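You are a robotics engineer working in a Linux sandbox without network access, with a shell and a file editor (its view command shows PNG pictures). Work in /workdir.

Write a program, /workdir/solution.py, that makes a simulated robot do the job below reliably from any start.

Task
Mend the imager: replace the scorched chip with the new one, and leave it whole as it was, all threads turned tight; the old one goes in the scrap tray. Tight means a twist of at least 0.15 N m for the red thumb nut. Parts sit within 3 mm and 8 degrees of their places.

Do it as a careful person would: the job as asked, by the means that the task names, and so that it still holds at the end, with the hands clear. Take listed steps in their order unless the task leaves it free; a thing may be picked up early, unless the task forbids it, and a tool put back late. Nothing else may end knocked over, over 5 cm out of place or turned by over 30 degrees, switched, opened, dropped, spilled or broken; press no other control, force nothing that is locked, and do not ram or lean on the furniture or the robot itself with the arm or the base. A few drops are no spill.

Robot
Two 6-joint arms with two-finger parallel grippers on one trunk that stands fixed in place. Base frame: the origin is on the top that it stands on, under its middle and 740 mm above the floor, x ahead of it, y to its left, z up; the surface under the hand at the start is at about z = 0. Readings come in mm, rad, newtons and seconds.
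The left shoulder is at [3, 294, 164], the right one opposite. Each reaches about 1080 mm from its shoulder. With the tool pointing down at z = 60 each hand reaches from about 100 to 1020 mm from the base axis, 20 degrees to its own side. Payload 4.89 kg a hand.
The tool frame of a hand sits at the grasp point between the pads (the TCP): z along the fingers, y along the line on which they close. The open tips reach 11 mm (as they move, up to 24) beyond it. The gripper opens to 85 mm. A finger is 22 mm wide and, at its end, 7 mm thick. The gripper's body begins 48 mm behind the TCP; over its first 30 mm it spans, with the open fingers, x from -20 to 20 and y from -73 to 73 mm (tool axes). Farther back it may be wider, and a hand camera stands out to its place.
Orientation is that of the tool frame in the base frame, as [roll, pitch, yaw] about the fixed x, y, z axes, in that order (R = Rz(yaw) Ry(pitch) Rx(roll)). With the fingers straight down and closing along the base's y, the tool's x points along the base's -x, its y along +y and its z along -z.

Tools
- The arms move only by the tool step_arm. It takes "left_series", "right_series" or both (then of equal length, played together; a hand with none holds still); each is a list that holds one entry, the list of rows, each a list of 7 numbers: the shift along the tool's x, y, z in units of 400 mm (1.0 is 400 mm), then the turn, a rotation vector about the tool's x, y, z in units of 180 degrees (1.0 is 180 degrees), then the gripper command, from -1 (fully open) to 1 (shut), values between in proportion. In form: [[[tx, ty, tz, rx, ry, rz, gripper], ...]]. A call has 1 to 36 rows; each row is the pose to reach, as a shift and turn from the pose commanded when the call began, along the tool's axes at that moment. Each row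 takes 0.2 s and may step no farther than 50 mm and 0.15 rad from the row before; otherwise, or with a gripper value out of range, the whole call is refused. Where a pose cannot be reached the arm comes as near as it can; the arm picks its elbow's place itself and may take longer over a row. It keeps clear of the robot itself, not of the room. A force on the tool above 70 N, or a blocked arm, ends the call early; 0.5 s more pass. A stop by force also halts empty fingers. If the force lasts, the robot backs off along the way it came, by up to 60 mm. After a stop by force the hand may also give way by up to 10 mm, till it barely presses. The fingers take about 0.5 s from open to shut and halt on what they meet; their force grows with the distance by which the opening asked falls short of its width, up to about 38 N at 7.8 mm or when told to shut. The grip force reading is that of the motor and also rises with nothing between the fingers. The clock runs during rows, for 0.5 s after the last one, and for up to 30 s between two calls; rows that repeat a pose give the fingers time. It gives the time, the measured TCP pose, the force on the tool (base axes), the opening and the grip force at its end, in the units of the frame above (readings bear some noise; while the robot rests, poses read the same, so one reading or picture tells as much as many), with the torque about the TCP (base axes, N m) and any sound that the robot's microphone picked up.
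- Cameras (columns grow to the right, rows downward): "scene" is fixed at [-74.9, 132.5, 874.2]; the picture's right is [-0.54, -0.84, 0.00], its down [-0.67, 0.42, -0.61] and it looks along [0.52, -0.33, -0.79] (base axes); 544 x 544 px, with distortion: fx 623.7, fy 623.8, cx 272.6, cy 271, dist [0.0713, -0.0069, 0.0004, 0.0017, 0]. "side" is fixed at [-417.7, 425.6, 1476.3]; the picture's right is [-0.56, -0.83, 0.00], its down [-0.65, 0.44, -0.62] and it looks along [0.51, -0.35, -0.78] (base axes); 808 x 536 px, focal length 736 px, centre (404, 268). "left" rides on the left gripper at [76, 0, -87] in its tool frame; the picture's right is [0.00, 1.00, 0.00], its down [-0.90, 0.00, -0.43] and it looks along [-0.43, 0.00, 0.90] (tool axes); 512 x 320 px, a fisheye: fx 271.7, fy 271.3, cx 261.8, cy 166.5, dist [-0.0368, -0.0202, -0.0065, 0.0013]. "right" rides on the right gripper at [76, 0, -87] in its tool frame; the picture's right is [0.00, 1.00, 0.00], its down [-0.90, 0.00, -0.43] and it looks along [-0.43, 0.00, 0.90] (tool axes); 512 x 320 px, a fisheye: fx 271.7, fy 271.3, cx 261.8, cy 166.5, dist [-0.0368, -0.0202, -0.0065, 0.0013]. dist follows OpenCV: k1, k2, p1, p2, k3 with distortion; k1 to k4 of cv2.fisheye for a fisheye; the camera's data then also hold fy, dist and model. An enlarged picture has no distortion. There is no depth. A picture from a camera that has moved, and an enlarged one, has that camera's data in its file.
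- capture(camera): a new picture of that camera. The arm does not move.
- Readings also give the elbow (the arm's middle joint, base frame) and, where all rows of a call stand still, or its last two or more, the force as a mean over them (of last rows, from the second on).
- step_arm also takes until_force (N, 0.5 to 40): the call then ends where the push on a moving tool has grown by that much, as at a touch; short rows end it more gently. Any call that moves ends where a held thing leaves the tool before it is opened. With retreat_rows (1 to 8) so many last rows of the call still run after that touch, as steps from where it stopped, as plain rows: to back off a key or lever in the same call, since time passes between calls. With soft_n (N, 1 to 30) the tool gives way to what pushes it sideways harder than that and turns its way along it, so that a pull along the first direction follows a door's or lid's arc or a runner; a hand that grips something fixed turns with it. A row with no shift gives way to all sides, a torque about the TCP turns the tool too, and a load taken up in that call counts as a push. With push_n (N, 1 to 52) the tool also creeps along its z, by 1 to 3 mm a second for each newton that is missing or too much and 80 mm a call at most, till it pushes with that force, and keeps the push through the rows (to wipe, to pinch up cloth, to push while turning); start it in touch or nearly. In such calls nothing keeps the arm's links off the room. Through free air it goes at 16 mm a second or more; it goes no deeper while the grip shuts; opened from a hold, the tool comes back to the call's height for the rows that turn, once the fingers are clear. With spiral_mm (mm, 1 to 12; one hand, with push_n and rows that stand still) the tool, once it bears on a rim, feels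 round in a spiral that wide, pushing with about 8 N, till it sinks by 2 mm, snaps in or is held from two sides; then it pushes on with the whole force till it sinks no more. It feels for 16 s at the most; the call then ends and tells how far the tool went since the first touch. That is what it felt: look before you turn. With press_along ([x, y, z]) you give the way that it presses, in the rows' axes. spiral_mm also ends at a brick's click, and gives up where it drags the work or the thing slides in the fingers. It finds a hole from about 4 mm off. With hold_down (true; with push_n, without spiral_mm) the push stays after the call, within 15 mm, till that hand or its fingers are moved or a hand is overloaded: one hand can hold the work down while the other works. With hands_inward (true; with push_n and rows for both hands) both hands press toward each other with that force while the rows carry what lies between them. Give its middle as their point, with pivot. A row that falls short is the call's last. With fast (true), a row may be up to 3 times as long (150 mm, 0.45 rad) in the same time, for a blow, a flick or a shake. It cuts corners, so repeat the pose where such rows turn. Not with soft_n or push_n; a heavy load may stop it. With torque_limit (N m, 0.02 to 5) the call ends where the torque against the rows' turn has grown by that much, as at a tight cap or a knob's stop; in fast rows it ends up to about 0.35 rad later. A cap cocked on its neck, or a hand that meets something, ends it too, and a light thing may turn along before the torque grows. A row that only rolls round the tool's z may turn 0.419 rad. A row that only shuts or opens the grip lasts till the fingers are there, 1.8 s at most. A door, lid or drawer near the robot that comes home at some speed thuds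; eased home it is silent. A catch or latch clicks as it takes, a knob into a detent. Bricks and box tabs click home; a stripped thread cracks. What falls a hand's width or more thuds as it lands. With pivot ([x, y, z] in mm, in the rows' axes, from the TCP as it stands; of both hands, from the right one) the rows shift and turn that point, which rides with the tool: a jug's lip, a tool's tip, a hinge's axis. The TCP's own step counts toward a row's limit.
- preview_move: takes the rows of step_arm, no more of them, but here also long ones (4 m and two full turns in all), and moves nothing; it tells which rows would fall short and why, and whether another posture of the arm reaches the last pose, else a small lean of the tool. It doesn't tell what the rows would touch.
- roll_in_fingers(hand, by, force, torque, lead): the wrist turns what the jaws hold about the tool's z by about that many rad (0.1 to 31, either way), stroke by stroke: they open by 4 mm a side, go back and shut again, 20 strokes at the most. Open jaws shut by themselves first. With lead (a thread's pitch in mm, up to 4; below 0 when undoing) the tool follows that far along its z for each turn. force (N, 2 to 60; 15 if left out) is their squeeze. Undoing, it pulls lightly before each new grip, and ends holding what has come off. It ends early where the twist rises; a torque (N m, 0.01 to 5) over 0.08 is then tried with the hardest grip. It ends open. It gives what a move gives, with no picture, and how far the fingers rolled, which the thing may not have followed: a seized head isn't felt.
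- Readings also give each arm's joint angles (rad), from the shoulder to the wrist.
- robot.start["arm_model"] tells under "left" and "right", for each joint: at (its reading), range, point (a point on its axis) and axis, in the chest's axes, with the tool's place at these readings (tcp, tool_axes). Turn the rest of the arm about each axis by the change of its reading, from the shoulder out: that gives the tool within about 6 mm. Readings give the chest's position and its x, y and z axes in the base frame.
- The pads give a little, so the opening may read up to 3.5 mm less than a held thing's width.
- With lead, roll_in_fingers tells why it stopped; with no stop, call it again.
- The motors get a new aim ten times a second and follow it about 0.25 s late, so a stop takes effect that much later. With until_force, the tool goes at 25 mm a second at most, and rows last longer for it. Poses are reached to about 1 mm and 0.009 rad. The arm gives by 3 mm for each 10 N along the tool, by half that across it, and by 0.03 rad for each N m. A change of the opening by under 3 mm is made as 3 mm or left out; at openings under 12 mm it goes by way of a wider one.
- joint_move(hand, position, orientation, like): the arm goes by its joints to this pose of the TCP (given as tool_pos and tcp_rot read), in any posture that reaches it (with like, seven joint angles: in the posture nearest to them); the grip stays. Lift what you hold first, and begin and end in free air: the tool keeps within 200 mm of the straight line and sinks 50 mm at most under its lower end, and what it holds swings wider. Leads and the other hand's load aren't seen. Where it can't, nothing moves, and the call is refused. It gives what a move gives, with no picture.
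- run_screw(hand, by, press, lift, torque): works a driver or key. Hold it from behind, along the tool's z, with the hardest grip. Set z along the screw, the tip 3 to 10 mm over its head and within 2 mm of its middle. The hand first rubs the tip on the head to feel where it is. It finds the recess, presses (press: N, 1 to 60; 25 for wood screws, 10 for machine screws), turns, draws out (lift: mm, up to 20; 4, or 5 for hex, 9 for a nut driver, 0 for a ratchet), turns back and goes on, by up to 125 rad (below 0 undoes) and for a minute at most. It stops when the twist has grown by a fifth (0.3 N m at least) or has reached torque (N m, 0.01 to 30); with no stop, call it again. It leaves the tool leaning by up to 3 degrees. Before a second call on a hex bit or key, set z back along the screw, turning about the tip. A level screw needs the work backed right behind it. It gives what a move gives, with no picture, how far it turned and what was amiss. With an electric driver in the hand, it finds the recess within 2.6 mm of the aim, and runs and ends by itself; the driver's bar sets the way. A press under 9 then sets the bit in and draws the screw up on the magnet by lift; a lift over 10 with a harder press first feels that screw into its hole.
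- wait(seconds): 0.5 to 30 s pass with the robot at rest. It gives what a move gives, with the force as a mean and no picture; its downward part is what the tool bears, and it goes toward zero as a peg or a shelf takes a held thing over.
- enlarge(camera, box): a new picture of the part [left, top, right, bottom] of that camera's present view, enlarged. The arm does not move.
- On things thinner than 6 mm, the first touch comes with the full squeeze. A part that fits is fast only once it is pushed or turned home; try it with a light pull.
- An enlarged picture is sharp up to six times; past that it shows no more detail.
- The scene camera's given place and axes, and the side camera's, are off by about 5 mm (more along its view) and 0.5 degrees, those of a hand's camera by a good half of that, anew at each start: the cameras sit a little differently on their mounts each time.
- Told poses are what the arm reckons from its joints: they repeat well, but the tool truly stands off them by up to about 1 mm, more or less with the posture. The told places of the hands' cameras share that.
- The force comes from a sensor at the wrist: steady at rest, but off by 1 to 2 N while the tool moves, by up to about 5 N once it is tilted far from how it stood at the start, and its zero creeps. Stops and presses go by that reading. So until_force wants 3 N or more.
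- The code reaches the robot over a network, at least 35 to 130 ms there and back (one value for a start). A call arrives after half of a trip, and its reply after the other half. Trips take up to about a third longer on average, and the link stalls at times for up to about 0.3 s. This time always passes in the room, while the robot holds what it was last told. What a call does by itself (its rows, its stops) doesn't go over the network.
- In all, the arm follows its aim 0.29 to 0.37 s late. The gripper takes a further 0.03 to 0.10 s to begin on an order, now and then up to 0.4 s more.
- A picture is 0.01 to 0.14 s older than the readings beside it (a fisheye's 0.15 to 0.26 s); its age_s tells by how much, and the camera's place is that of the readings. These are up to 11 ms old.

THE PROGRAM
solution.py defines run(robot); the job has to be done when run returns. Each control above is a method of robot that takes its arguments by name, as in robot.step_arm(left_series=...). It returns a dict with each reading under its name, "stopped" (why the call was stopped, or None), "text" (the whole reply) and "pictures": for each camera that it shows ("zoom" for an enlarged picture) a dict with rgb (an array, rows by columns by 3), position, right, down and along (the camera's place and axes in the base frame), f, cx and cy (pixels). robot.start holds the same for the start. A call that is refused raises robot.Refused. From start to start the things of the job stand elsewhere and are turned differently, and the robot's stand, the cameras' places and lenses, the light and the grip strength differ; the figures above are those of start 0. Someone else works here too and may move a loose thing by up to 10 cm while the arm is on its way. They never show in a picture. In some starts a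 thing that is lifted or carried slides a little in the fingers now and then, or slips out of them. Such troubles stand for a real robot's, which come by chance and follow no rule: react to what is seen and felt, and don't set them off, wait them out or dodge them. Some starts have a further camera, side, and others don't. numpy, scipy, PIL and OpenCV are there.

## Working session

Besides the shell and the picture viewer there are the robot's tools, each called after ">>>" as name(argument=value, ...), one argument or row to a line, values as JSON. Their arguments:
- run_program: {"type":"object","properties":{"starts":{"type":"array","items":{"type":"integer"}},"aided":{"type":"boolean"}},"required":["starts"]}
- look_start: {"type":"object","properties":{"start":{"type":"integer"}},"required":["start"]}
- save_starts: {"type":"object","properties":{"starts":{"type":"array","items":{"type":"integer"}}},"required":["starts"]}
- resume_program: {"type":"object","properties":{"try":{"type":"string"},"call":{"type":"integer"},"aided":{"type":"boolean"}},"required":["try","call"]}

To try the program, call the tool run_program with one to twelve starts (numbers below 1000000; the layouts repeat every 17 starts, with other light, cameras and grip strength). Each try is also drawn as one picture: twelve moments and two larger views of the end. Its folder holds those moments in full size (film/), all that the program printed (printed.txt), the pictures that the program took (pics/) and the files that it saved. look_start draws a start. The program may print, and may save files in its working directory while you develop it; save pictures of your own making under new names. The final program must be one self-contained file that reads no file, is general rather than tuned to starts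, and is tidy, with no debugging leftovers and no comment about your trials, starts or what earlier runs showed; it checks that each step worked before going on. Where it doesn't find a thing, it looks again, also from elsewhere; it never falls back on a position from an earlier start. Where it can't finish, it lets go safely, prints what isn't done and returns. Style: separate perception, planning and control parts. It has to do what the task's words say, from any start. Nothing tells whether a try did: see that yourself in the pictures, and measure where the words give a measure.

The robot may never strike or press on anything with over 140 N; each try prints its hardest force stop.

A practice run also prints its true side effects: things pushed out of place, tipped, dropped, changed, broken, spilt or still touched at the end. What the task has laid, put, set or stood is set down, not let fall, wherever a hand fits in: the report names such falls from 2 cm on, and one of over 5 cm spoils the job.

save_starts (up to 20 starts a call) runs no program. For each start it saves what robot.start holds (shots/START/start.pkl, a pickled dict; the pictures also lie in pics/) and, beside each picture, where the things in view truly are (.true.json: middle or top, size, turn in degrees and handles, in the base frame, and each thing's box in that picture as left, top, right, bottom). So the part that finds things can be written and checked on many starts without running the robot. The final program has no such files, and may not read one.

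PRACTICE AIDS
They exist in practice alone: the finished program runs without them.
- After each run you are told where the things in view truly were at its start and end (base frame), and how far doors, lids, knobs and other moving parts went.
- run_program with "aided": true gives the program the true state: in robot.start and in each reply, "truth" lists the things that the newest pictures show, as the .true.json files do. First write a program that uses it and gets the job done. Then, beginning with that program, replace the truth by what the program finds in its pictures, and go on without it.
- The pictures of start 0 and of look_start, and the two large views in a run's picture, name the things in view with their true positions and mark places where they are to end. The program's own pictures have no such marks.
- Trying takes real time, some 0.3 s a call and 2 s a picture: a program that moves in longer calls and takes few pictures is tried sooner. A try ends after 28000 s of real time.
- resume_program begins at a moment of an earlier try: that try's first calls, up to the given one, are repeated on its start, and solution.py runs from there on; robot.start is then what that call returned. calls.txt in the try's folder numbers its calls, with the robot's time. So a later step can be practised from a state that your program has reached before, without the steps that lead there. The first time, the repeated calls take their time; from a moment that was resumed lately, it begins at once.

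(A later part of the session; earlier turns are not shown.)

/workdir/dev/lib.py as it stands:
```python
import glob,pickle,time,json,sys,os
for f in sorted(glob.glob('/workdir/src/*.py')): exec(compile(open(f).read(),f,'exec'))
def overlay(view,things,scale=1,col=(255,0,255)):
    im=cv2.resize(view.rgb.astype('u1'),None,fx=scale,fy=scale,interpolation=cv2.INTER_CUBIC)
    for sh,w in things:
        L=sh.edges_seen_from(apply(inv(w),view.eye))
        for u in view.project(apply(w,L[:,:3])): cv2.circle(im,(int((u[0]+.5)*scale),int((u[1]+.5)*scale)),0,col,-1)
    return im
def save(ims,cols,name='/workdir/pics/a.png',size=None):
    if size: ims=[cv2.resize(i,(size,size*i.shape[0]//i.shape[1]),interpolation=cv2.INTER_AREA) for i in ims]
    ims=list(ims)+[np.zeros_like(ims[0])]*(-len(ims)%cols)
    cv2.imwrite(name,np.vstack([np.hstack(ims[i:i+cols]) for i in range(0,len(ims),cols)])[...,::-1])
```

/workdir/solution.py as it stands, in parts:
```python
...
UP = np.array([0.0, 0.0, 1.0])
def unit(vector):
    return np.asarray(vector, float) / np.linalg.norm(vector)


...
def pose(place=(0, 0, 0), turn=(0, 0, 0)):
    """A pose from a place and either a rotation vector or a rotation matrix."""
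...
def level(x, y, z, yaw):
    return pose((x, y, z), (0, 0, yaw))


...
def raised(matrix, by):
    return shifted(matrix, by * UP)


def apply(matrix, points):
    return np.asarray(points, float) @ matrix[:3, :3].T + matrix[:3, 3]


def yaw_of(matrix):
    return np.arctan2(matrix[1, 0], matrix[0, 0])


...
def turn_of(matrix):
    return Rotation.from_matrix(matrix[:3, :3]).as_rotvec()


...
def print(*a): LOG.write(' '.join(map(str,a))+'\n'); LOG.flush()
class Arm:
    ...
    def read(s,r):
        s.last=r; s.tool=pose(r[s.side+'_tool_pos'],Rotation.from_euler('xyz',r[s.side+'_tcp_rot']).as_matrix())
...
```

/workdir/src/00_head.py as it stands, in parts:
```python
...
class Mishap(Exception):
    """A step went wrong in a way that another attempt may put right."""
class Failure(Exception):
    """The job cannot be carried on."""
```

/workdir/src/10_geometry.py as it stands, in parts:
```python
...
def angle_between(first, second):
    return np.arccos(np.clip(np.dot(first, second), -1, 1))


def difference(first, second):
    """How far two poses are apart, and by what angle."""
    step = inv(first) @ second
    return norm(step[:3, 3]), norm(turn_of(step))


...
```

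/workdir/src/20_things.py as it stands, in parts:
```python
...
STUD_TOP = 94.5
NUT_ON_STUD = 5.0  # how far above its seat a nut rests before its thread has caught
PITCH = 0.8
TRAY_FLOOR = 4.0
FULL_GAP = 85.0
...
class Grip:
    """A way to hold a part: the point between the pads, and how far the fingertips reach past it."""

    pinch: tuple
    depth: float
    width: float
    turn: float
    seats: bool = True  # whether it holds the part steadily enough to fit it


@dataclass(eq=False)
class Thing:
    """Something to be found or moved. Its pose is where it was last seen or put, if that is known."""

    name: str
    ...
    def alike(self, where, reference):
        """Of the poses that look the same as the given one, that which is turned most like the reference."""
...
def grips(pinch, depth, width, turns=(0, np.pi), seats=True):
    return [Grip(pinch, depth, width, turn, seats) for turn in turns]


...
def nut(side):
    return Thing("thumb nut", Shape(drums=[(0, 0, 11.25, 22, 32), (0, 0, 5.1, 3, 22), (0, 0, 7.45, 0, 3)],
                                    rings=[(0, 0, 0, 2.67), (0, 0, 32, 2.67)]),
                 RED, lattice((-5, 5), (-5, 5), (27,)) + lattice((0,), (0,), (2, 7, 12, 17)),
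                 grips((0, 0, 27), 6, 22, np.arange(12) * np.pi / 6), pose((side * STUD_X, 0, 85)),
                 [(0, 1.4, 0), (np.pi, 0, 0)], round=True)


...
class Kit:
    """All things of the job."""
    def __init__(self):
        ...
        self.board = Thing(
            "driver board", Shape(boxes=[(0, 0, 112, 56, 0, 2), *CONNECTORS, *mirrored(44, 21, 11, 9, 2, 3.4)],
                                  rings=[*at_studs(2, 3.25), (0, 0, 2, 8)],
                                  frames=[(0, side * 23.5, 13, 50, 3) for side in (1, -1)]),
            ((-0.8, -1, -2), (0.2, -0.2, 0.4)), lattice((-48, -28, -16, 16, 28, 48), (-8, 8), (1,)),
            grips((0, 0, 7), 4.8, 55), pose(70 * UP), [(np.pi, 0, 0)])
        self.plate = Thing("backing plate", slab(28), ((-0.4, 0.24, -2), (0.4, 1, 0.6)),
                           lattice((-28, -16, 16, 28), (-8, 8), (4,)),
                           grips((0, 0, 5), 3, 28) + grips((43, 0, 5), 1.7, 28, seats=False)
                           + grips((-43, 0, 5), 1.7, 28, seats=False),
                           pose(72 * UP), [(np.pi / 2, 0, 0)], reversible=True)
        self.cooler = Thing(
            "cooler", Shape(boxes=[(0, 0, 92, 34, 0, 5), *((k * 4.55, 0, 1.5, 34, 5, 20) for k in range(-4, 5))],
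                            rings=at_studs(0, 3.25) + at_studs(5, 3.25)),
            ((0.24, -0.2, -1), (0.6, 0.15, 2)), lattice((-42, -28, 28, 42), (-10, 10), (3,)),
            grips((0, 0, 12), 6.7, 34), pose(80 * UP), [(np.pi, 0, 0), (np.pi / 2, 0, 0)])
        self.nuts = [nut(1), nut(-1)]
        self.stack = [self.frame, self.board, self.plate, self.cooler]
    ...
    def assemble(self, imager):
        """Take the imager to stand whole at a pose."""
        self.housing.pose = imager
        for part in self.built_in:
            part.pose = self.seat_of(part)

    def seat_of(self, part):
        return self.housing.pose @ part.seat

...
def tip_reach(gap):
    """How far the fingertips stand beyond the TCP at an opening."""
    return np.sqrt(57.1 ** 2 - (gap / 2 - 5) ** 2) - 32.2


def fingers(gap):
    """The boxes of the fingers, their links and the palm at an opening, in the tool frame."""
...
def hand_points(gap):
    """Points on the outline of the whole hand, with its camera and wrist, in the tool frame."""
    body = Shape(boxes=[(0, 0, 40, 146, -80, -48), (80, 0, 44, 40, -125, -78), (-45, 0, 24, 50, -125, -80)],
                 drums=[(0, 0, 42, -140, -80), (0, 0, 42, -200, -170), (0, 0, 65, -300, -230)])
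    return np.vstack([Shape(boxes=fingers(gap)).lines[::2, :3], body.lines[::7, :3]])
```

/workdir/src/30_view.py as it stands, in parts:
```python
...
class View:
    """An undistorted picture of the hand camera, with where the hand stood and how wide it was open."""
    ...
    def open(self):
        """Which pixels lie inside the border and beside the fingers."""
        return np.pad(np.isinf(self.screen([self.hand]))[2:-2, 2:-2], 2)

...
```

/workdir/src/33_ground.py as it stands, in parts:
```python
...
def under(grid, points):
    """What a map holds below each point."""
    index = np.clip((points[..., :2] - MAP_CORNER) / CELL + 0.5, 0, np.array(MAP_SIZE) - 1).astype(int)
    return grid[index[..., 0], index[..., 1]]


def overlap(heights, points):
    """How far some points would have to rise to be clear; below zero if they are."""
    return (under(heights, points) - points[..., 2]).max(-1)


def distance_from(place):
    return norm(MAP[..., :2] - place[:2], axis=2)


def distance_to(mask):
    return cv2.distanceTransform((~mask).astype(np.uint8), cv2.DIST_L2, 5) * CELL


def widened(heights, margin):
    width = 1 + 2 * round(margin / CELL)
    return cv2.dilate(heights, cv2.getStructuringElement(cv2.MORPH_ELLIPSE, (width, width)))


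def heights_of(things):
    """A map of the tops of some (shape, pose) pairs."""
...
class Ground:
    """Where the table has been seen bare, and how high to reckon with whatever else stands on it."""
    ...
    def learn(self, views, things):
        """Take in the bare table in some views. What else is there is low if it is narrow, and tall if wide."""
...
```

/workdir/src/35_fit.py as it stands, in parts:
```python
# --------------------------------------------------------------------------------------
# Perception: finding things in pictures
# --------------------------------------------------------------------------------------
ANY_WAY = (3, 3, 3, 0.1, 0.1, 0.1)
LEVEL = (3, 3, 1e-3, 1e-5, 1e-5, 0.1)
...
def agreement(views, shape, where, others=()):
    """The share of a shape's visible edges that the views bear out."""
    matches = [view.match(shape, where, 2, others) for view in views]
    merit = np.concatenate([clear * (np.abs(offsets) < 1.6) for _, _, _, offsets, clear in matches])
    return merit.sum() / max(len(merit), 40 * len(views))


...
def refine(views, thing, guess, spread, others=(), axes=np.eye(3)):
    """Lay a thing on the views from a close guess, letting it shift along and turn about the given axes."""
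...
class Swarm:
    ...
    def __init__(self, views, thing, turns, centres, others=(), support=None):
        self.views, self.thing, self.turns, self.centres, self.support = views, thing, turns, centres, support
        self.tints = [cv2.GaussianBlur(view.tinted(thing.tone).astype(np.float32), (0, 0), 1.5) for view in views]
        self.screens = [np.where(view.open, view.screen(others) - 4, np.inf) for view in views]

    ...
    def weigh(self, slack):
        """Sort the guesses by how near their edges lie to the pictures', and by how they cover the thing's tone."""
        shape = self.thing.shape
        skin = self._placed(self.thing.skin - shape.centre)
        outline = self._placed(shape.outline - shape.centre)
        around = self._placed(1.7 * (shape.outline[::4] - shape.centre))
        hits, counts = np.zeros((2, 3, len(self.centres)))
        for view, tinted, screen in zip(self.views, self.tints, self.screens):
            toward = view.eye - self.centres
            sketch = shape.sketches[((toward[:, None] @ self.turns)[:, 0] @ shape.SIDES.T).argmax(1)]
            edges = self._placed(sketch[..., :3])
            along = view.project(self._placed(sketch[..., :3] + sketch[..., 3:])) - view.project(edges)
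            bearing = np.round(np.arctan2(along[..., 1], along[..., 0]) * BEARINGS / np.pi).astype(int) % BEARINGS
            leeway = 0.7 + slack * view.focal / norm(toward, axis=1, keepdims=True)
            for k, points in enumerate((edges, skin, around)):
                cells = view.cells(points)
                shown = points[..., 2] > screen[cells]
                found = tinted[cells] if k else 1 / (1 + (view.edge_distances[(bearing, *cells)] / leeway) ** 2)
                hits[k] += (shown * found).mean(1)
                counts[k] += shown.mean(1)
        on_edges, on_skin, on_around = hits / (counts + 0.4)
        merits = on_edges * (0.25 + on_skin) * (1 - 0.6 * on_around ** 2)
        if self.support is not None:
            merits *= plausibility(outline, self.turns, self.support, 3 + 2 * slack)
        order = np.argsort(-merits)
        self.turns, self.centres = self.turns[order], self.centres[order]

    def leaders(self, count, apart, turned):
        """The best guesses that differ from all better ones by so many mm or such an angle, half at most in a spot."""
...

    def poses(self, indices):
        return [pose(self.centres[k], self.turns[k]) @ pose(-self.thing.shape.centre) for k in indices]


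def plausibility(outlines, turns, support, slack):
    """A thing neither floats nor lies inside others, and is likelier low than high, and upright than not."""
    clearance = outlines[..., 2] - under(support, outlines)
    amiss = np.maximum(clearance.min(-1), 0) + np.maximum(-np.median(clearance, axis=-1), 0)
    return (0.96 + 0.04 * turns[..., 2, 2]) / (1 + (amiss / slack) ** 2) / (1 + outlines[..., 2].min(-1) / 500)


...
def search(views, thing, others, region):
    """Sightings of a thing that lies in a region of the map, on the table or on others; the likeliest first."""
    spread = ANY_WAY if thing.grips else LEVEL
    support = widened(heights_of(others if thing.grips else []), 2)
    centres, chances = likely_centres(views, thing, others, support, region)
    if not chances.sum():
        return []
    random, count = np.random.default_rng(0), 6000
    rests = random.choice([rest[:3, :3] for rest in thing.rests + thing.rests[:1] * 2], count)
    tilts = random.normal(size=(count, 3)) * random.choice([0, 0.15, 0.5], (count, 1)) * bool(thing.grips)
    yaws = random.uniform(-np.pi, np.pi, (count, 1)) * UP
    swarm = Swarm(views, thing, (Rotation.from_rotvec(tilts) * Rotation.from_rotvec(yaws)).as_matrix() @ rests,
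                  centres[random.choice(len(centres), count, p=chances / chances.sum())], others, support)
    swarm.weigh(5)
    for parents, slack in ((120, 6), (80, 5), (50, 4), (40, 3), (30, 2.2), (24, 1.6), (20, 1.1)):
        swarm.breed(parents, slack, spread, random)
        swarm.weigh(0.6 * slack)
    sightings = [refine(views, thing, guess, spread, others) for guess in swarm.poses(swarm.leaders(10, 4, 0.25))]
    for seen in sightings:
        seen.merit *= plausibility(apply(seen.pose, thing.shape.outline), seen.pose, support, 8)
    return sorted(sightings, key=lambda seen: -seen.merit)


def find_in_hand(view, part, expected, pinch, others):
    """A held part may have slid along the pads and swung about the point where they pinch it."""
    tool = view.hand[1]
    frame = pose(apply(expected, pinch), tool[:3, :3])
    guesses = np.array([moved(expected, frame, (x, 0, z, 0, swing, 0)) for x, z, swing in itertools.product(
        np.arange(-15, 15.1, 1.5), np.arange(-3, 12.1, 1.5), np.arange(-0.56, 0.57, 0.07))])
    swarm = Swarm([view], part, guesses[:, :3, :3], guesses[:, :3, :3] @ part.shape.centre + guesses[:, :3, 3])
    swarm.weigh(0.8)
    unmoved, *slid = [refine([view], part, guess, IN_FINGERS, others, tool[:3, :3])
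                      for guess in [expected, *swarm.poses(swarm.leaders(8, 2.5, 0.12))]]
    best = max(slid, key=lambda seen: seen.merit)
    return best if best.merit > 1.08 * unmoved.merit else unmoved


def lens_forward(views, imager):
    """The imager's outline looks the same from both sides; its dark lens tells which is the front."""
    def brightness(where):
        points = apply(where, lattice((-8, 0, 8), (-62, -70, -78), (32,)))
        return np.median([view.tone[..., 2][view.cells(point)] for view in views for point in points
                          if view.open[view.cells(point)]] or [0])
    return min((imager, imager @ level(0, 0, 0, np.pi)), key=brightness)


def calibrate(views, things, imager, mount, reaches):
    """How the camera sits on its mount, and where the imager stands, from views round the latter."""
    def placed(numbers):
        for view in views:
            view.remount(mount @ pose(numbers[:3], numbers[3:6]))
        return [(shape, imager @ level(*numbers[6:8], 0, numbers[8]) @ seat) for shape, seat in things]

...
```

```bash
cd /workdir; python3 - <<'E'
s=open('src/35_fit.py').read()
s=s.replace('''        merits = on_edges * (0.25 + on_skin) * (1 - 0.6 * on_around ** 2)
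        if self.support is not None:
            merits *= plausibility(outline, self.turns, self.support, 3 + 2 * slack)
        order = np.argsort(-merits)
        self.turns, self.centres = self.turns[order], self.centres[order]
''','''        priors = 1 - 0.6 * on_around ** 2
        if self.support is not None:
            priors *= plausibility(outline, self.turns, self.support, 4 + 2 * slack)
        order = np.argsort(-on_edges * (0.25 + on_skin) * priors)
        self.turns, self.centres, self.priors = self.turns[order], self.centres[order], priors[order]
''')
s=s.replace('''        self.tints = [cv2''','''        self.priors = np.ones(len(centres))
        self.tints = [cv2''')
s=s.replace('''    sightings = [refine(views, thing, guess, spread, others) for guess in swarm.poses(swarm.leaders(10, 4, 0.25))]
    for seen in sightings:
        seen.merit *= plausibility(apply(seen.pose, thing.shape.outline), seen.pose, support, 8)
    return sorted(sightings, key=lambda seen: -seen.merit)
''','''    leaders = swarm.leaders(10, 4, 0.25)
    sightings = [refine(views, thing, swarm.pose(k), spread, others) for k in leaders]
    return [sightings[k] for k in np.argsort(-swarm.priors[leaders] * [seen.merit for seen in sightings])]
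''')
s=s.replace('''    def poses(self, indices):
        return [pose(self.centres[k], self.turns[k]) @ pose(-self.thing.shape.centre) for k in indices]
''','''    def pose(self, index):
        return pose(self.centres[index], self.turns[index]) @ pose(-self.thing.shape.centre)
''')
s=s.replace("*swarm.poses(swarm.leaders(8, 2.5, 0.12))]]","*map(swarm.pose, swarm.leaders(8, 2.5, 0.12))]]")
s=s.replace('''    return (0.96 + 0.04 * turns[..., 2, 2]) / (1 + (amiss / slack) ** 2) / (1 + outlines[..., 2].min(-1) / 500)
''','''    attitude = 0.87 + 0.04 * turns[:, 2, 2] + 0.09 * turns[:, 2, 2] ** 2
    return attitude / (1 + (amiss / slack) ** 2) / (1 + outlines[..., 2].min(-1) / 500)
''')
s=s.replace('''def lens_forward''','''def settled(views, thing, seen, others):
    """The sighting made level on the table or in the tray, if the views bear that out as well."""
    centre = apply(seen.pose, thing.shape.centre)
    for floor in (0, TRAY_FLOOR):
        if seen.pose[2, 2] > np.cos(0.2) and abs(centre[2] - floor - thing.shape.centre[2]) < 2.5:
            flat = refine(views, thing, level(*centre[:2], floor, yaw_of(seen.pose)) @ thing.rests[0], LEVEL, others)
            if flat.merit > 0.92 * seen.merit:
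                return flat
    return seen


def lens_forward''')
open('src/35_fit.py','w').write(s)
s=open('src/20_things.py').read()
s=s.replace("grips((43, 0, 5)","grips((44, 0, 5)").replace("grips((-43, 0, 5)","grips((-44, 0, 5)")
s=s.replace('''    seats: bool = True  # whether it holds the part steadily enough to fit it

''','''    seats: bool = True  # whether it holds the part steadily enough to fit it

    @property
    def opening(self):
        return self.width + 16

''')
open('src/20_things.py','w').write(s)
E
cat > src/50_planning.py <<'E'
# --------------------------------------------------------------------------------------
# Planning: routes, viewpoints, grasps and places to put things
# --------------------------------------------------------------------------------------


class Wrist:
    """Relates tool poses to the angle of the arm's last joint, so that routes never run into its stop."""

    LIMIT = 2.85

    def __init__(self, model):
        points, axes = np.array(model["point"]), np.array(model["axis"])
        self.base = points[0, :2]
        self.length = points[5, 2] - model["tcp"][2]
        self.offset = np.dot(points[6] - points[0], axes[1])

    def _spoke(self, place, pointing):
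        """From the axis of the arm's base to the wrist, as a complex number."""
        return complex(*((place - self.length * pointing)[:2] - self.base))

    def across(self, place, pointing=-UP):
        """The direction of the elbow's axis."""
        spoke = self._spoke(place, pointing)
        heading = np.angle(spoke) - np.arcsin(np.clip(self.offset / abs(spoke), -1, 1))
        return np.array([-np.sin(heading), np.cos(heading), 0])

    def room(self, tool):
        return abs(self._spoke(tool[:3, 3], tool[:3, 2]))

    def angle(self, tool):
        across = self.across(tool[:3, 3], tool[:3, 2])
        return np.arctan2(across @ tool[:3, 0], across @ tool[:3, 1])

    def tool(self, place, angle, pointing=-UP):
        across = self.across(np.asarray(place, float), pointing)
        closing = unit(across - pointing * (across @ pointing))
        return pose(place, np.column_stack([np.cross(closing, pointing), closing, pointing])) @ level(0, 0, 0, angle)

    def between(self, start, end, share):
        """A pose on the way from one to another: round the arm's base, with the wrist turning evenly."""
        first, last = (self._spoke(tool[:3, 3], tool[:3, 2]) for tool in (start, end))
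        spoke = first * (last / first) ** share
        mixed = (1 - share) * start + share * end
        pointing = unit(mixed[:3, 2])
        place = (*(self.base + (spoke.real, spoke.imag) + self.length * pointing[:2]), mixed[2, 3])
        return self.tool(place, (1 - share) * self.angle(start) + share * self.angle(end), pointing)

    def route(self, start, end, stride=35, turn=0.14):
        """Even steps from one pose to another, none longer than stride or turning by more than turn."""
        count = 1
        while True:
            path = [self.between(start, end, (k + 1) / count) for k in range(count)]
            excess = np.max(np.array(list(map(difference, [start] + path, path))) / (stride, turn))
            if excess <= 1:
                return path
            count = max(count + 1, int(count * excess))


@dataclass
class Hold:
    """How a part sits in the hand: its pose is in the tool frame."""

    part: Thing
    grip: Grip
    pose: np.ndarray

    def tool_for(self, where):
        return where @ inv(self.pose)


@dataclass
class Target:
    """A pose that a part may be brought to, and how much less welcome it is than the best."""

    pose: np.ndarray
    cost: float = 0.0
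    in_imager: bool = False


def backed_off(tool, by):
    return tool @ pose(-by * UP)


def hold_of(part, grip, lean, rise):
    """The hold that results when the hand leans about its closing line, with its lowest corner kept as deep."""
    turn = (level(0, 0, 0, grip.turn) @ pose(turn=(np.pi, 0, 0)) @ pose(turn=(0, lean, 0)))[:3, :3]
    down = -UP if part.pose[2, 2] > 0.85 else -part.pose[2, :3]
    slope = np.arctan2(down @ turn[:, 0], down @ turn[:, 2])
    sine, depth = abs(np.sin(slope)), grip.depth - rise
    aside = min(11 - depth * sine, 20 * abs(slope))
    ahead = (depth - (11 - aside) * sine) / max(np.cos(slope), 0.3) - tip_reach(grip.width)
    return Hold(part, grip, inv(pose(grip.pinch + turn @ (-np.sign(slope) * aside, 0, ahead), turn)))


class Planner:
    """Chooses poses and routes for the hand from what is known of the things and the ground."""

    def __init__(self, wrist, kit, ground, reaches):
        self.wrist, self.kit, self.ground, self.reaches = wrist, kit, ground, reaches

    def heights(self, but=None):
        return self.ground.heights(self.kit.placed(but))

    def shortfalls(self, tools, gaps, hold=None):
        """How far the hand and its load would have to rise at each pose to pass well clear of everything."""
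        points = np.vstack([hand_points(gap) for gap in gaps]
                           + ([apply(hold.pose, hold.part.shape.lines[::2, :3])] if hold else []))
        heights = widened(self.heights(hold and hold.part), 14) + 12
        return np.array([max(0, overlap(heights, apply(tool, points))) for tool in tools])

    def route(self, start, end, gaps, hold=None):
        """Straight up as far as need be, across above all that is in the way, and straight down."""
        across = [start] + self.wrist.route(start, end, stride=25)
        told = np.array([tool[2, 3] for tool in across])
        needed = told + ndimage.maximum_filter1d(self.shortfalls(across, gaps, hold), 3)
        flown = np.minimum(np.maximum.accumulate(needed), np.maximum.accumulate(needed[::-1])[::-1])
        corners = [start, *map(raised, across, flown - told), end]
        return [tool for before, after in zip(corners, corners[1:]) if max(difference(before, after)) > 1e-3
                for tool in self.wrist.route(before, after)] or [end]

    def viewpoint(self, point, angle, distance):
        """A pose that points at a point, leaning outward where the arm's base is too near for pointing down."""
        outward = unit((*(point[:2] - self.wrist.base), 0))
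        for lean in np.arange(0, 0.81, 0.1):
            pointing = -np.cos(lean) * UP - np.sin(lean) * outward
            tool = self.wrist.tool(point - distance * pointing, angle, pointing)
            if self.wrist.room(tool) > 275:
                break
        return raised(tool, self.shortfalls([tool], [FULL_GAP])[0])

    def awkwardness(self, tool, grip, heights):
        """The cost of having the hand at a pose: for leaning, for being cramped, and for touching things."""
        tilt, room, angle = angle_between(tool[:3, 2], -UP), self.wrist.room(tool), abs(self.wrist.angle(tool))
        if tilt > 1.1 or room < 195 or angle > self.wrist.LIMIT:
            return np.inf
        clash = max(overlap(heights, apply(tool, hand_points(gap))) for gap in (grip.width, grip.opening))
        return 3 * tilt + max(0, 270 - room) / 15 + 0.1 * angle + 3 * max(0, clash + 1)

    def grasps(self, part, spoilt):
        """(cost, hold) pairs for taking a part where it lies, the cheapest first."""
        heights, found = self.heights(part), []
        for grip, lean, rise in itertools.product(part.grips, np.arange(-31, 32) / 10, (0, 1.5, 3)):
            hold = hold_of(part, grip, lean, rise)
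            tool = hold.tool_for(part.pose)
            cost = self.awkwardness(tool, grip, heights)
            if np.isfinite(cost):
                cost += 2 * abs(lean) * (part.pose[2, 2] > 0.85) + rise + 4 * abs(tool[2, 1]) + 0.5 * (not grip.seats)
                cost += 3 * sum(np.all(np.array(difference(tool, tried)) < (4, 0.25)) for tried in spoilt)
                found.append((cost, hold))
        return sorted(found, key=lambda pair: pair[0])

    def release_pose(self, hold, target, heights):
        """Where the hand lets go: on the studs that is as low as the fingers get."""
        tool = hold.tool_for(target.pose)
        if target.in_imager:
            tool = raised(tool, np.clip(overlap(heights, apply(tool, hand_points(hold.grip.width))) + 0.7, 0, 11))
        return tool

    def cost_of_putting(self, hold, target, heights):
        tool = self.release_pose(hold, target, heights)
        if target.in_imager and not (hold.grip.seats and angle_between(tool[:3, 2], -UP) < 0.13):
            return np.inf
        return target.cost + self.awkwardness(tool, hold.grip, heights)

    def choose_grasp(self, part, targets, spoilt):
        """The hold in which a part is best taken, so that it can be put at one of the targets."""
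        heights, plans = self.heights(part), []
        for cost, hold in self.grasps(part, spoilt)[:120]:
            if cost < 25 + min((plan[0] for plan in plans), default=np.inf):
                plans.append((cost + min(self.cost_of_putting(hold, target, heights) for target in targets), hold))
        for cost, hold in sorted(plans, key=lambda plan: plan[0])[:40]:
            tool = hold.tool_for(part.pose)
            if cost < 60 and self.reaches([backed_off(tool, 40), tool]):
                return hold
        raise Failure(f"there is no way to take hold of the {part.name} where it lies")

    def choose_target(self, hold, targets):
        heights = self.heights(hold.part)
        costs = np.array([self.cost_of_putting(hold, target, heights) for target in targets])
        for k in np.argsort(costs)[:20]:
            if np.isfinite(costs[k]) and self.reaches([hold.tool_for(targets[k].pose)]):
                return targets[k]
        raise Mishap(f"the {hold.part.name} cannot be put down as it is held")

    def targets_in_imager(self, part):
        seat = raised(self.kit.seat_of(part), NUT_ON_STUD if part.round else 0)
        count = 12 if part.round else 2 if part is self.kit.new_chip else 1
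        return [Target(seat @ level(0, 0, 0, 2 * np.pi * k / count), in_imager=True) for k in range(count)]

    def targets_in_tray(self, part):
        spots = [(apply(self.kit.tray.pose, (x, y, TRAY_FLOOR)), np.hypot(x, y) / 25)
                 for x in (0, -26, 26) for y in (0, -11, 11)]
        return [Target(level(*spot, yaw_of(self.kit.tray.pose) + k * np.pi / 6), cost)
                for spot, cost in spots if not under(self.ground.barred, spot) for k in range(12)]

    def targets_on_table(self, part, cost=0.0):
        """Free places near the imager: upright, or for a part that is upside down also halfway to that."""
        imager = self.kit.housing.pose
        free = distance_to((self.heights(part) > 0) | self.ground.barred) - part.shape.radius
        reach = distance_from(self.wrist.base)
        costs = (distance_from(imager[:3, 3]) + 8 * np.maximum(0, 30 - free) + 4 * np.maximum(0, 290 - reach)
                 + 4 * np.maximum(0, reach - 620) + 3 * np.maximum(0, 120 - distance_to(self.ground.tall))) / 200
        costs[free < 10] = np.inf
        rests = [(part.rests[0], 0)] + [(rest, 20) for rest in part.rests if part.pose[2, 2] + 0.5 < rest[2, 2] < 0.9]
        targets = []
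        for _ in range(3):
            cell = np.unravel_index(costs.argmin(), MAP_SIZE)
            for (rest, detour), turn in itertools.product(rests, np.arange(-5, 7) * np.pi / 6):
                targets.append(Target(level(*MAP[cell], yaw_of(imager) + turn) @ rest,
                                      cost + costs[cell] + detour + 0.2 * abs(turn) * (not part.round)))
            costs[distance_from(MAP[cell]) < 90] = np.inf
        return targets


E
cat > src/60_arm.py <<'E'
# --------------------------------------------------------------------------------------
# Control: the arm
# --------------------------------------------------------------------------------------


class Arm:
    """Drives one arm by poses in the base frame, and keeps its latest readings."""

    def __init__(self, robot, side):
        self.robot, self.side = robot, side
        self.wrist = Wrist(robot.start["arm_model"][side])
        self._read(robot.start)
        self.aim = self.tool
        self.opening = FULL_GAP

    def _read(self, reply):
        self.tool = pose(reply[f"{self.side}_tool_pos"],
                         Rotation.from_euler("xyz", reply[f"{self.side}_tcp_rot"]).as_matrix())
        self.gap = reply[f"{self.side}_finger_gap"]
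        self.force = reply.get(f"{self.side}_mean force", reply[f"{self.side}_wrist_force"])

    def _series(self, path):
        steps = [inv(self.aim) @ tool for tool in path]
        grip = 1 - 2 * self.opening / FULL_GAP
        return {f"{self.side}_series": [[[*map(float, (*step[:3, 3] / 400, *turn_of(step) / np.pi, grip))]
                                         for step in steps]]}

    def reaches(self, tools):
        path = [tool for start, end in zip([self.aim, *tools], tools) for tool in self.wrist.route(start, end, 150, 0.5)]
        return "every row is in reach" in self.robot.preview_move(**self._series(path))

    def play(self, path, **options):
        """Go through some poses. Gives the reason if it ends early."""
        for first in range(0, len(path), 36):
            rows = path[first:first + 36]
            reply = self.robot.step_arm(**self._series(rows), **options)
            self._read(reply)
            self.aim = self.tool if reply["stopped"] or "push_n" in options else rows[-1]
            if "left the tool" in (reply["stopped"] or ""):
                raise Mishap("the part slipped out of the fingers")
            if reply["stopped"]:
                return reply["stopped"]
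        return None

    def fly(self, path):
        """Go through free air and come to rest; the pose read there corrects the one taken as commanded."""
        stopped = self.play(path + path[-1:] * 2)
        if stopped:
            raise Mishap(f"the arm was stopped on its way: {stopped}")
        self.aim = self.wrist.between(self.aim, self.tool, 0.5)

    def move(self, tool):
        self.fly(self.wrist.route(self.aim, tool))

    def feel(self, tool, force, stride=5):
        """Go slowly to a pose. Gives whether it was reached without meeting such a force."""
        return not self.play(self.wrist.route(self.aim, tool, stride) + [tool] * 2, until_force=force)

    def grip(self, opening):
        self.opening = opening
        self.play([self.aim] * 2)

    def stroke(self, by, advance, **options):
        """Roll about the tool's axis while advancing along it. Gives the reason if it ends early."""
        shares = np.linspace(0, 1, 2 + int(abs(by) / 0.4))[1:]
        return self.play([self.aim @ level(0, 0, share * advance, share * by) for share in shares], **options)

    def pull(self, by):
        """Rise a little. Gives by how many newtons the hand is held back there."""
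        self.play([self.aim] * 3)
        before = self.force[2]
        self.play([raised(self.aim, by)] * 4)
        return before - self.force[2]

    def wiggle_in(self):
        """Press lightly, and feel round till the held part sinks."""
        self.play([self.aim] * 3, push_n=8, spiral_mm=3)

    def tighten(self, torque):
        """Turn what is between the fingers clockwise. Gives whether the twist rose to the torque."""
        reply = self.robot.roll_in_fingers(hand=self.side, by=8, lead=PITCH, torque=torque)
        self._read(reply)
        self.aim, self.opening = self.tool, self.gap
        return "rose to the torque" in reply["text"]

    def fold_away(self):
        """Draw the hand up and back without swinging the arm sideways."""
        self.move(raised(self.aim, max(0, 400 - self.aim[2, 3])))
        ahead = np.cross(self.wrist.across(self.aim[:3, 3]), UP)
        self.move(pose(-max(0, self.wrist.room(self.aim) - 420) * ahead) @ self.aim)


E
cat > src/70_skills.py <<'E'
# --------------------------------------------------------------------------------------
# Control: looking for things
# --------------------------------------------------------------------------------------

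WIDE, CLOSE, HELD = [100, 0, 420, 320], [150, 40, 370, 260], [140, 60, 400, 320]
SURVEY_HEIGHT = 340
SURVEYS = [[(450, -350, 2.7), (280, -230, 2.7), (220, -40, 1.5), (300, -200, -1.2)],
           [(420, -130, 0.0), (480, -420, -0.5), (330, -500, 1.5), (260, -150, 0.3)]]
SURE, LIKELY = 0.62, 0.45


class Scout:
    """Takes the hand camera where it is needed, and keeps the things' poses up to date."""

    def __init__(self, arm, kit, ground, planner):
        self.arm, self.kit, self.ground, self.planner = arm, kit, ground, planner
        self.mount = np.eye(4)

    def look(self, box):
        picture = self.arm.robot.enlarge(camera=self.arm.side, box=box)["pictures"]["zoom"]
        return View(picture, self.arm.tool, self.arm.gap, self.mount)

    def look_from(self, tool, box):
        route = self.planner.route(self.arm.aim, tool, [self.arm.opening, FULL_GAP])
        self.arm.opening = FULL_GAP
        self.arm.fly(route)
        return self.look(box)

    def circle(self, point, distance, box, count):
        """Views of a point from several sides, each taken only when it is asked for."""
        first = np.clip(self.arm.wrist.angle(self.arm.aim), -2.6, 2.6)
        for k in range(count):
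            angle = (first - np.copysign(2 * np.pi / max(count, 3) * k, first) + np.pi) % (2 * np.pi) - np.pi
            yield self.look_from(self.planner.viewpoint(point, np.clip(angle, -2.7, 2.7), distance), box)

    def survey(self, spots):
        """Views of the whole table from above everything on it."""
        self.arm.move(raised(self.arm.aim, max(0, 150 - self.arm.aim[2, 3])))
        return [self.look_from(self.arm.wrist.tool((x, y, SURVEY_HEIGHT), angle), WIDE) for x, y, angle in spots]

    def find_imager(self, views):
        """Whether the imager was found. Views from round it also tell how the camera sits on its mount."""
        kit = self.kit
        sightings = search(views, kit.whole, [], ~self.ground.tall)
        if not sightings or sightings[0].merit < 0.35:
            return False
        imager = lens_forward(views, level(*sightings[0].pose[:2, 3], 0, yaw_of(sightings[0].pose)))
        outlines = [(kit.housing.shape, np.eye(4))] + [(part.shape, part.seat) for part in (kit.board, *kit.nuts)]
        self.mount, imager = calibrate(views, outlines, imager, self.mount, (6, 4, 3, 2))
        kit.assemble(imager)
        close = list(self.circle(apply(imager, 75 * UP), 105, CLOSE, 4))
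        self.mount, imager = calibrate(views + close, outlines, imager, self.mount, (12, 9, 6, 4, 3, 2, 2))
        kit.assemble(imager)
        views += close
        return agreement(close, kit.housing.shape, imager, kit.placed(kit.housing)) > LIKELY

    def take_stock(self):
        """Find the imager, the tray and the new chip, and map the table."""
        self.arm.move(raised(self.arm.aim, max(0, SURVEY_HEIGHT - self.arm.aim[2, 3])))
        views = []
        for spots in SURVEYS:
            views += self.survey(spots)
            if self.find_imager(views):
                break
        else:
            raise Failure("the imager was not found")
        for seen in search(views, self.kit.tray, self.kit.placed(), ~self.ground.tall)[:1]:
            self.kit.tray.pose = seen.pose
        self.ground.learn(views, self.kit.placed())
        self.locate(self.kit.tray, views)
        self.locate(self.kit.new_chip, views)

    def region_for(self, thing):
        """Where a thing may be: not among the tall things, and not where its twin stands."""
        region = distance_to(self.ground.tall) > 12
        for twin in self.kit.nuts:
            if thing.round and twin is not thing and twin.pose is not None:
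                region &= distance_from(twin.centre) > 10
        return region

    def guesses(self, thing, expected, views):
        """Poses worth a close look: where the thing should be, then what ever wider looks suggest."""
        def best_in(pictures):
            places = []
            for seen in search(pictures, thing, self.kit.placed(thing), self.region_for(thing)):
                if len(places) < 3 and all(difference(seen.pose, place)[0] > 30 for place in places):
                    places.append(seen.pose)
            return places

        if expected is not None:
            yield expected
            yield from best_in(list(self.circle(apply(expected, thing.shape.centre), 150, WIDE, 3)))
        yield from best_in(views) if views else ()
        for spots in SURVEYS:
            yield from best_in(self.survey(spots))

    def examine(self, thing, guess):
        """A sighting of a thing at or near a guess, from as many sides as it takes to be sure of it."""
        others, centre = self.kit.placed(thing), apply(guess, thing.shape.centre)
        region = self.region_for(thing) & (distance_from(centre) < 70)
        views, seen = [], None
        for view in self.circle(centre, 100 if thing.grips else 140, CLOSE, 3):
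            views.append(view)
            seen = refine(views, thing, guess, ANY_WAY if thing.grips else LEVEL, others)
            shift, turn = difference(guess @ pose(thing.shape.centre), seen.pose @ pose(thing.shape.centre))
            if seen.merit > SURE and shift < 0.9 * len(views) and turn < 0.06 * len(views) and guess[2, 2] > 0.999:
                break
            if len(views) > 1:
                seen = max([seen, *search(views, thing, others, region)[:1]], key=lambda sighting: sighting.merit)
                if seen.merit > SURE:
                    break
        if seen.merit < LIKELY:
            return None
        seen = settled(views, thing, seen, others)
        self.ground.learn(views, [*others, (thing.shape, seen.pose)])
        return seen

    def locate(self, thing, views=()):
        expected = thing.pose
        for guess in self.guesses(thing, expected, views):
            seen = self.examine(thing, guess)
            if seen:
                thing.pose = thing.alike(seen.pose, guess if expected is None else expected)
                return
        raise Failure(f"the {thing.name} was not found")

    def check_hold(self, hold):
        """Bring a hold up to date with how the part lies in the fingers."""
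        tool = self.arm.tool
        seen = find_in_hand(self.look(HELD), hold.part, tool @ hold.pose, hold.grip.pinch, self.kit.placed(hold.part))
        if seen.merit < LIKELY:
            raise Mishap(f"the {hold.part.name} does not lie in the fingers as it should")
        hold.pose = inv(tool) @ hold.part.alike(seen.pose, tool @ hold.pose)


# --------------------------------------------------------------------------------------
# Control: handling the parts
# --------------------------------------------------------------------------------------

SWEEP = 2.6
ADVANCE = PITCH * SWEEP / np.pi
SNUG, TIGHT = 0.15, 0.35


class Hand:
    """Takes, puts and turns parts."""

    def __init__(self, arm, kit, ground, planner, scout):
        self.arm, self.kit, self.ground, self.planner, self.scout = arm, kit, ground, planner, scout
        self.hold = None

    def travel(self, tool, opening):
        gaps = [self.hold.grip.width] if self.hold else [self.arm.opening, opening]
        route = self.planner.route(self.arm.aim, tool, gaps, self.hold)
        self.arm.opening = opening
        self.arm.fly(route)

    def reach_round(self, tool, grip):
        """Bring the open fingers to both sides of a part."""
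        self.travel(backed_off(tool, 40), grip.opening)
        if not self.arm.feel(tool, 12) and difference(self.arm.tool, tool)[0] > 2:
            self.arm.move(backed_off(tool, 40))
            raise Mishap("the fingers met something on their way down")

    def close_on(self, grip):
        self.arm.grip(0)
        if abs(self.arm.gap - grip.width) > 4:
            self.let_go(grip)
            raise Mishap("the fingers did not close on the part")

    def let_go(self, grip):
        self.hold = None
        self.arm.grip(min(FULL_GAP, max(grip.opening, self.arm.gap + 8)))
        self.arm.move(backed_off(self.arm.aim, 40))

    def lift(self):
        """Raise the held part straight up till it is clear of the studs and all else."""
        rise = max(12, self.planner.shortfalls([self.arm.aim], [self.hold.grip.width], self.hold)[0])
        if not self.arm.feel(raised(self.arm.aim, rise), 40):
            self.hold.part.pose = self.arm.tool @ self.hold.pose
            self.let_go(self.hold.grip)
            raise Mishap("the part is stuck")

    def pick(self, hold):
        self.reach_round(hold.tool_for(hold.part.pose), hold.grip)
        self.close_on(hold.grip)
        try:
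            self.scout.check_hold(hold)
        except Mishap:
            self.let_go(hold.grip)
            raise
        self.hold = hold
        self.lift()

    def put(self, target):
        """Carry the held part to a target, look how it lies in the fingers by now, and lower it."""
        hold = self.hold
        hover = STUD_TOP + 8 - target.pose[2, 3] if target.in_imager else 20
        self.travel(raised(hold.tool_for(target.pose), hover), 0)
        self.scout.check_hold(hold)
        heights = self.planner.heights(hold.part)
        if not np.isfinite(self.planner.cost_of_putting(hold, target, heights)):
            raise Mishap(f"the {hold.part.name} has slid in the fingers")
        above, tool = raised(hold.tool_for(target.pose), hover - 4), self.planner.release_pose(hold, target, heights)
        self.arm.move(above)
        if target.in_imager:
            self.fit(above, tool)
        elif not self.arm.feel(raised(tool, -0.4), 12, stride=3) and self.arm.tool[2, 3] > tool[2, 3] + 3:
            self.ground.bar(target.pose[:3, 3], 20)
            raise Mishap("something is in the way where the part was to go")
        hold.part.pose = target.pose
        self.let_go(hold.grip)

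    def fit(self, above, tool):
        """Lower the held part over the studs or between the guides, feeling for its way where it catches."""
        if self.arm.feel(raised(tool, 0.5), 6, stride=3):
            return
        for _ in range(4):
            self.arm.wiggle_in()
            if self.arm.tool[2, 3] < tool[2, 3] + 1.5:
                return
        self.arm.feel(raised(self.arm.aim, above[2, 3] - self.arm.aim[2, 3]), 40)
        raise Mishap(f"the {self.hold.part.name} did not go down into its place")

    def recover(self):
        """Find out after a mishap whether the part is still held; if not, it is sought below the hand."""
        if self.hold:
            self.arm.grip(0)
            if self.arm.gap < self.hold.grip.width - 4:
                part, self.hold.part.pose = self.hold.part, self.arm.tool @ self.hold.pose
                drop = -overlap(heights_of(self.kit.placed(part)), apply(part.pose, part.shape.outline))
                part.pose = raised(part.pose, -max(drop, 0))
                self.hold = None
                self.arm.move(backed_off(self.arm.aim, 50))

    def over_nut(self, nut, angle):
        """Bring the open fingers round a nut on its stud."""
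        grip = nut.grips[0]
        height = nut.pose[2, 3] + grip.pinch[2] - grip.depth + tip_reach(grip.width)
        tool = self.arm.wrist.tool((*self.kit.seat_of(nut)[:2, 3], height), angle)
        self.reach_round(tool, grip)
        return tool, grip

    def wind_back(self, grip, tool):
        self.arm.grip(grip.opening)
        self.arm.stroke(self.arm.wrist.angle(tool) - self.arm.wrist.angle(self.arm.aim), 0)
        self.arm.move(tool)

    def unscrew(self, nut):
        """Turn a nut off its stud, and lift it."""
        tool, grip = self.over_nut(nut, SWEEP)
        below = tool[2, 3] - nut.pose[2, 3]
        for _ in range(14):
            self.close_on(grip)
            self.arm.stroke(-2 * SWEEP, -ADVANCE)
            tool = raised(tool, ADVANCE)
            nut.pose = raised(self.kit.seat_of(nut), tool[2, 3] - below - nut.seat[2, 3])
            if nut.pose[2, 3] > nut.seat[2, 3] + NUT_ON_STUD - 1.5:
                if self.arm.pull(2.5) < 2.5:
                    self.hold = Hold(nut, grip, pose(below * UP, (np.pi, 0, 0)))
                    self.lift()
                    return
                self.arm.play([raised(self.arm.aim, -2.5)])
            self.wind_back(grip, tool)
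        self.let_go(grip)
        raise Mishap("the nut does not come off")

    def screw_down(self, nut):
        """Turn a nut that sits on its stud till it is snug, and then tight."""
        tool, grip = self.over_nut(nut, -SWEEP)
        for _ in range(3 + int((nut.pose[2, 3] - nut.seat[2, 3]) / ADVANCE)):
            self.close_on(grip)
            if self.arm.stroke(2 * SWEEP, ADVANCE, torque_limit=SNUG):
                break
            tool = raised(tool, -ADVANCE)
            self.wind_back(grip, tool)
        self.arm.grip(grip.opening)
        tight = any(self.arm.tighten(TIGHT) for _ in range(4))
        nut.pose = self.kit.seat_of(nut)
        self.let_go(grip)
        return tight


E
cat > src/80_job.py <<'E'
# --------------------------------------------------------------------------------------
# The job
# --------------------------------------------------------------------------------------

ATTEMPTS = 10


class Job:
    """The steps of the repair. Each is repeated until a look shows that it has worked."""

    def __init__(self, robot):
        self.arm, self.idle_arm, self.kit = Arm(robot, "right"), Arm(robot, "left"), Kit()
        ground = Ground(self.arm.wrist.base)
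        self.planner = Planner(self.arm.wrist, self.kit, ground, self.arm.reaches)
        self.scout = Scout(self.arm, self.kit, ground, self.planner)
        self.hand = Hand(self.arm, self.kit, ground, self.planner, self.scout)

    def steps(self):
        kit = self.kit
        return [("look over the table", self.prepare, ()),
                *((f"take off the {part.name}", self.take_off, (part,)) for part in [*kit.nuts, *kit.stack[::-1]]),
                ("put the scorched chip in the scrap tray", self.scrap, (kit.old_chip,)),
                *((f"fit the {part.name}", self.refit, (part,)) for part in [kit.new_chip, *kit.stack, *kit.nuts]),
                *(("turn the thumb nut tight", self.fasten, (nut,)) for nut in kit.nuts)]

    def prepare(self):
        self.idle_arm.fold_away()
        self.scout.take_stock()

    def on_table(self, part):
        return part.pose[2, 3] < 1.5 and part.pose[2, 2] > np.cos(0.1)

    def in_tray(self, part):
        return np.all(np.abs(apply(inv(self.kit.tray.pose), part.centre)) < (55, 40, 22))

    def offset_from_seat(self, part):
        """How far a part is beside its seat, how far above it, and how much it is turned against it."""
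        seat = self.kit.seat_of(part)
        where = part.alike(part.pose, seat)
        beside = apply(where, part.shape.centre) - apply(seat, part.shape.centre)
        return norm(beside[:2]), beside[2], difference(where, seat)[1]

    def in_place(self, part):
        """Whether a part is in its seat; for a nut, whether it is on its stud."""
        beside, above, turn = self.offset_from_seat(part)
        if part.round:
            return beside < 3 and -2 < above < NUT_ON_STUD + 2 and turn < 0.2
        return beside < 2 and abs(above) < 1.3 and turn < 0.07

    def bring(self, part, targets, arrived):
        """Move a part to one of some targets, by way of the table where it has to be taken anew."""
        spoilt = []
        for _ in range(ATTEMPTS):
            try:
                if not self.hand.hold:
                    self.scout.locate(part)
                    if arrived(part):
                        return
                    self.take(part, targets(part), spoilt)
                self.hand.put(self.planner.choose_target(self.hand.hold, targets(part)))
            except Mishap as mishap:
                print(f"{part.name}: {mishap}; trying again")
                self.hand.recover()
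        raise Failure(f"the {part.name} could not be brought to its place")

    def take(self, part, targets, spoilt):
        if self.in_place(part) and part.round:
            self.hand.unscrew(part)
            return
        if self.in_place(part):
            part.pose = part.alike(self.kit.seat_of(part), part.pose)
        hold = self.planner.choose_grasp(part, targets, spoilt)
        spoilt.append(hold.tool_for(part.pose))
        self.hand.pick(hold)

    def or_table(self, targets):
        return lambda part: targets(part) + self.planner.targets_on_table(part, cost=8)

    def take_off(self, part):
        self.bring(part, self.planner.targets_on_table, self.on_table)

    def scrap(self, part):
        self.scout.locate(self.kit.tray)
        self.bring(part, self.or_table(self.planner.targets_in_tray), self.in_tray)

    def refit(self, part):
        self.bring(part, self.or_table(self.planner.targets_in_imager), self.in_place)

    def fasten(self, nut):
        for _ in range(3):
            try:
                self.refit(nut)
                tight = self.hand.screw_down(nut)
                self.scout.locate(nut)
                if tight and self.in_place(nut) and self.offset_from_seat(nut)[1] < 1.2:
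                    return
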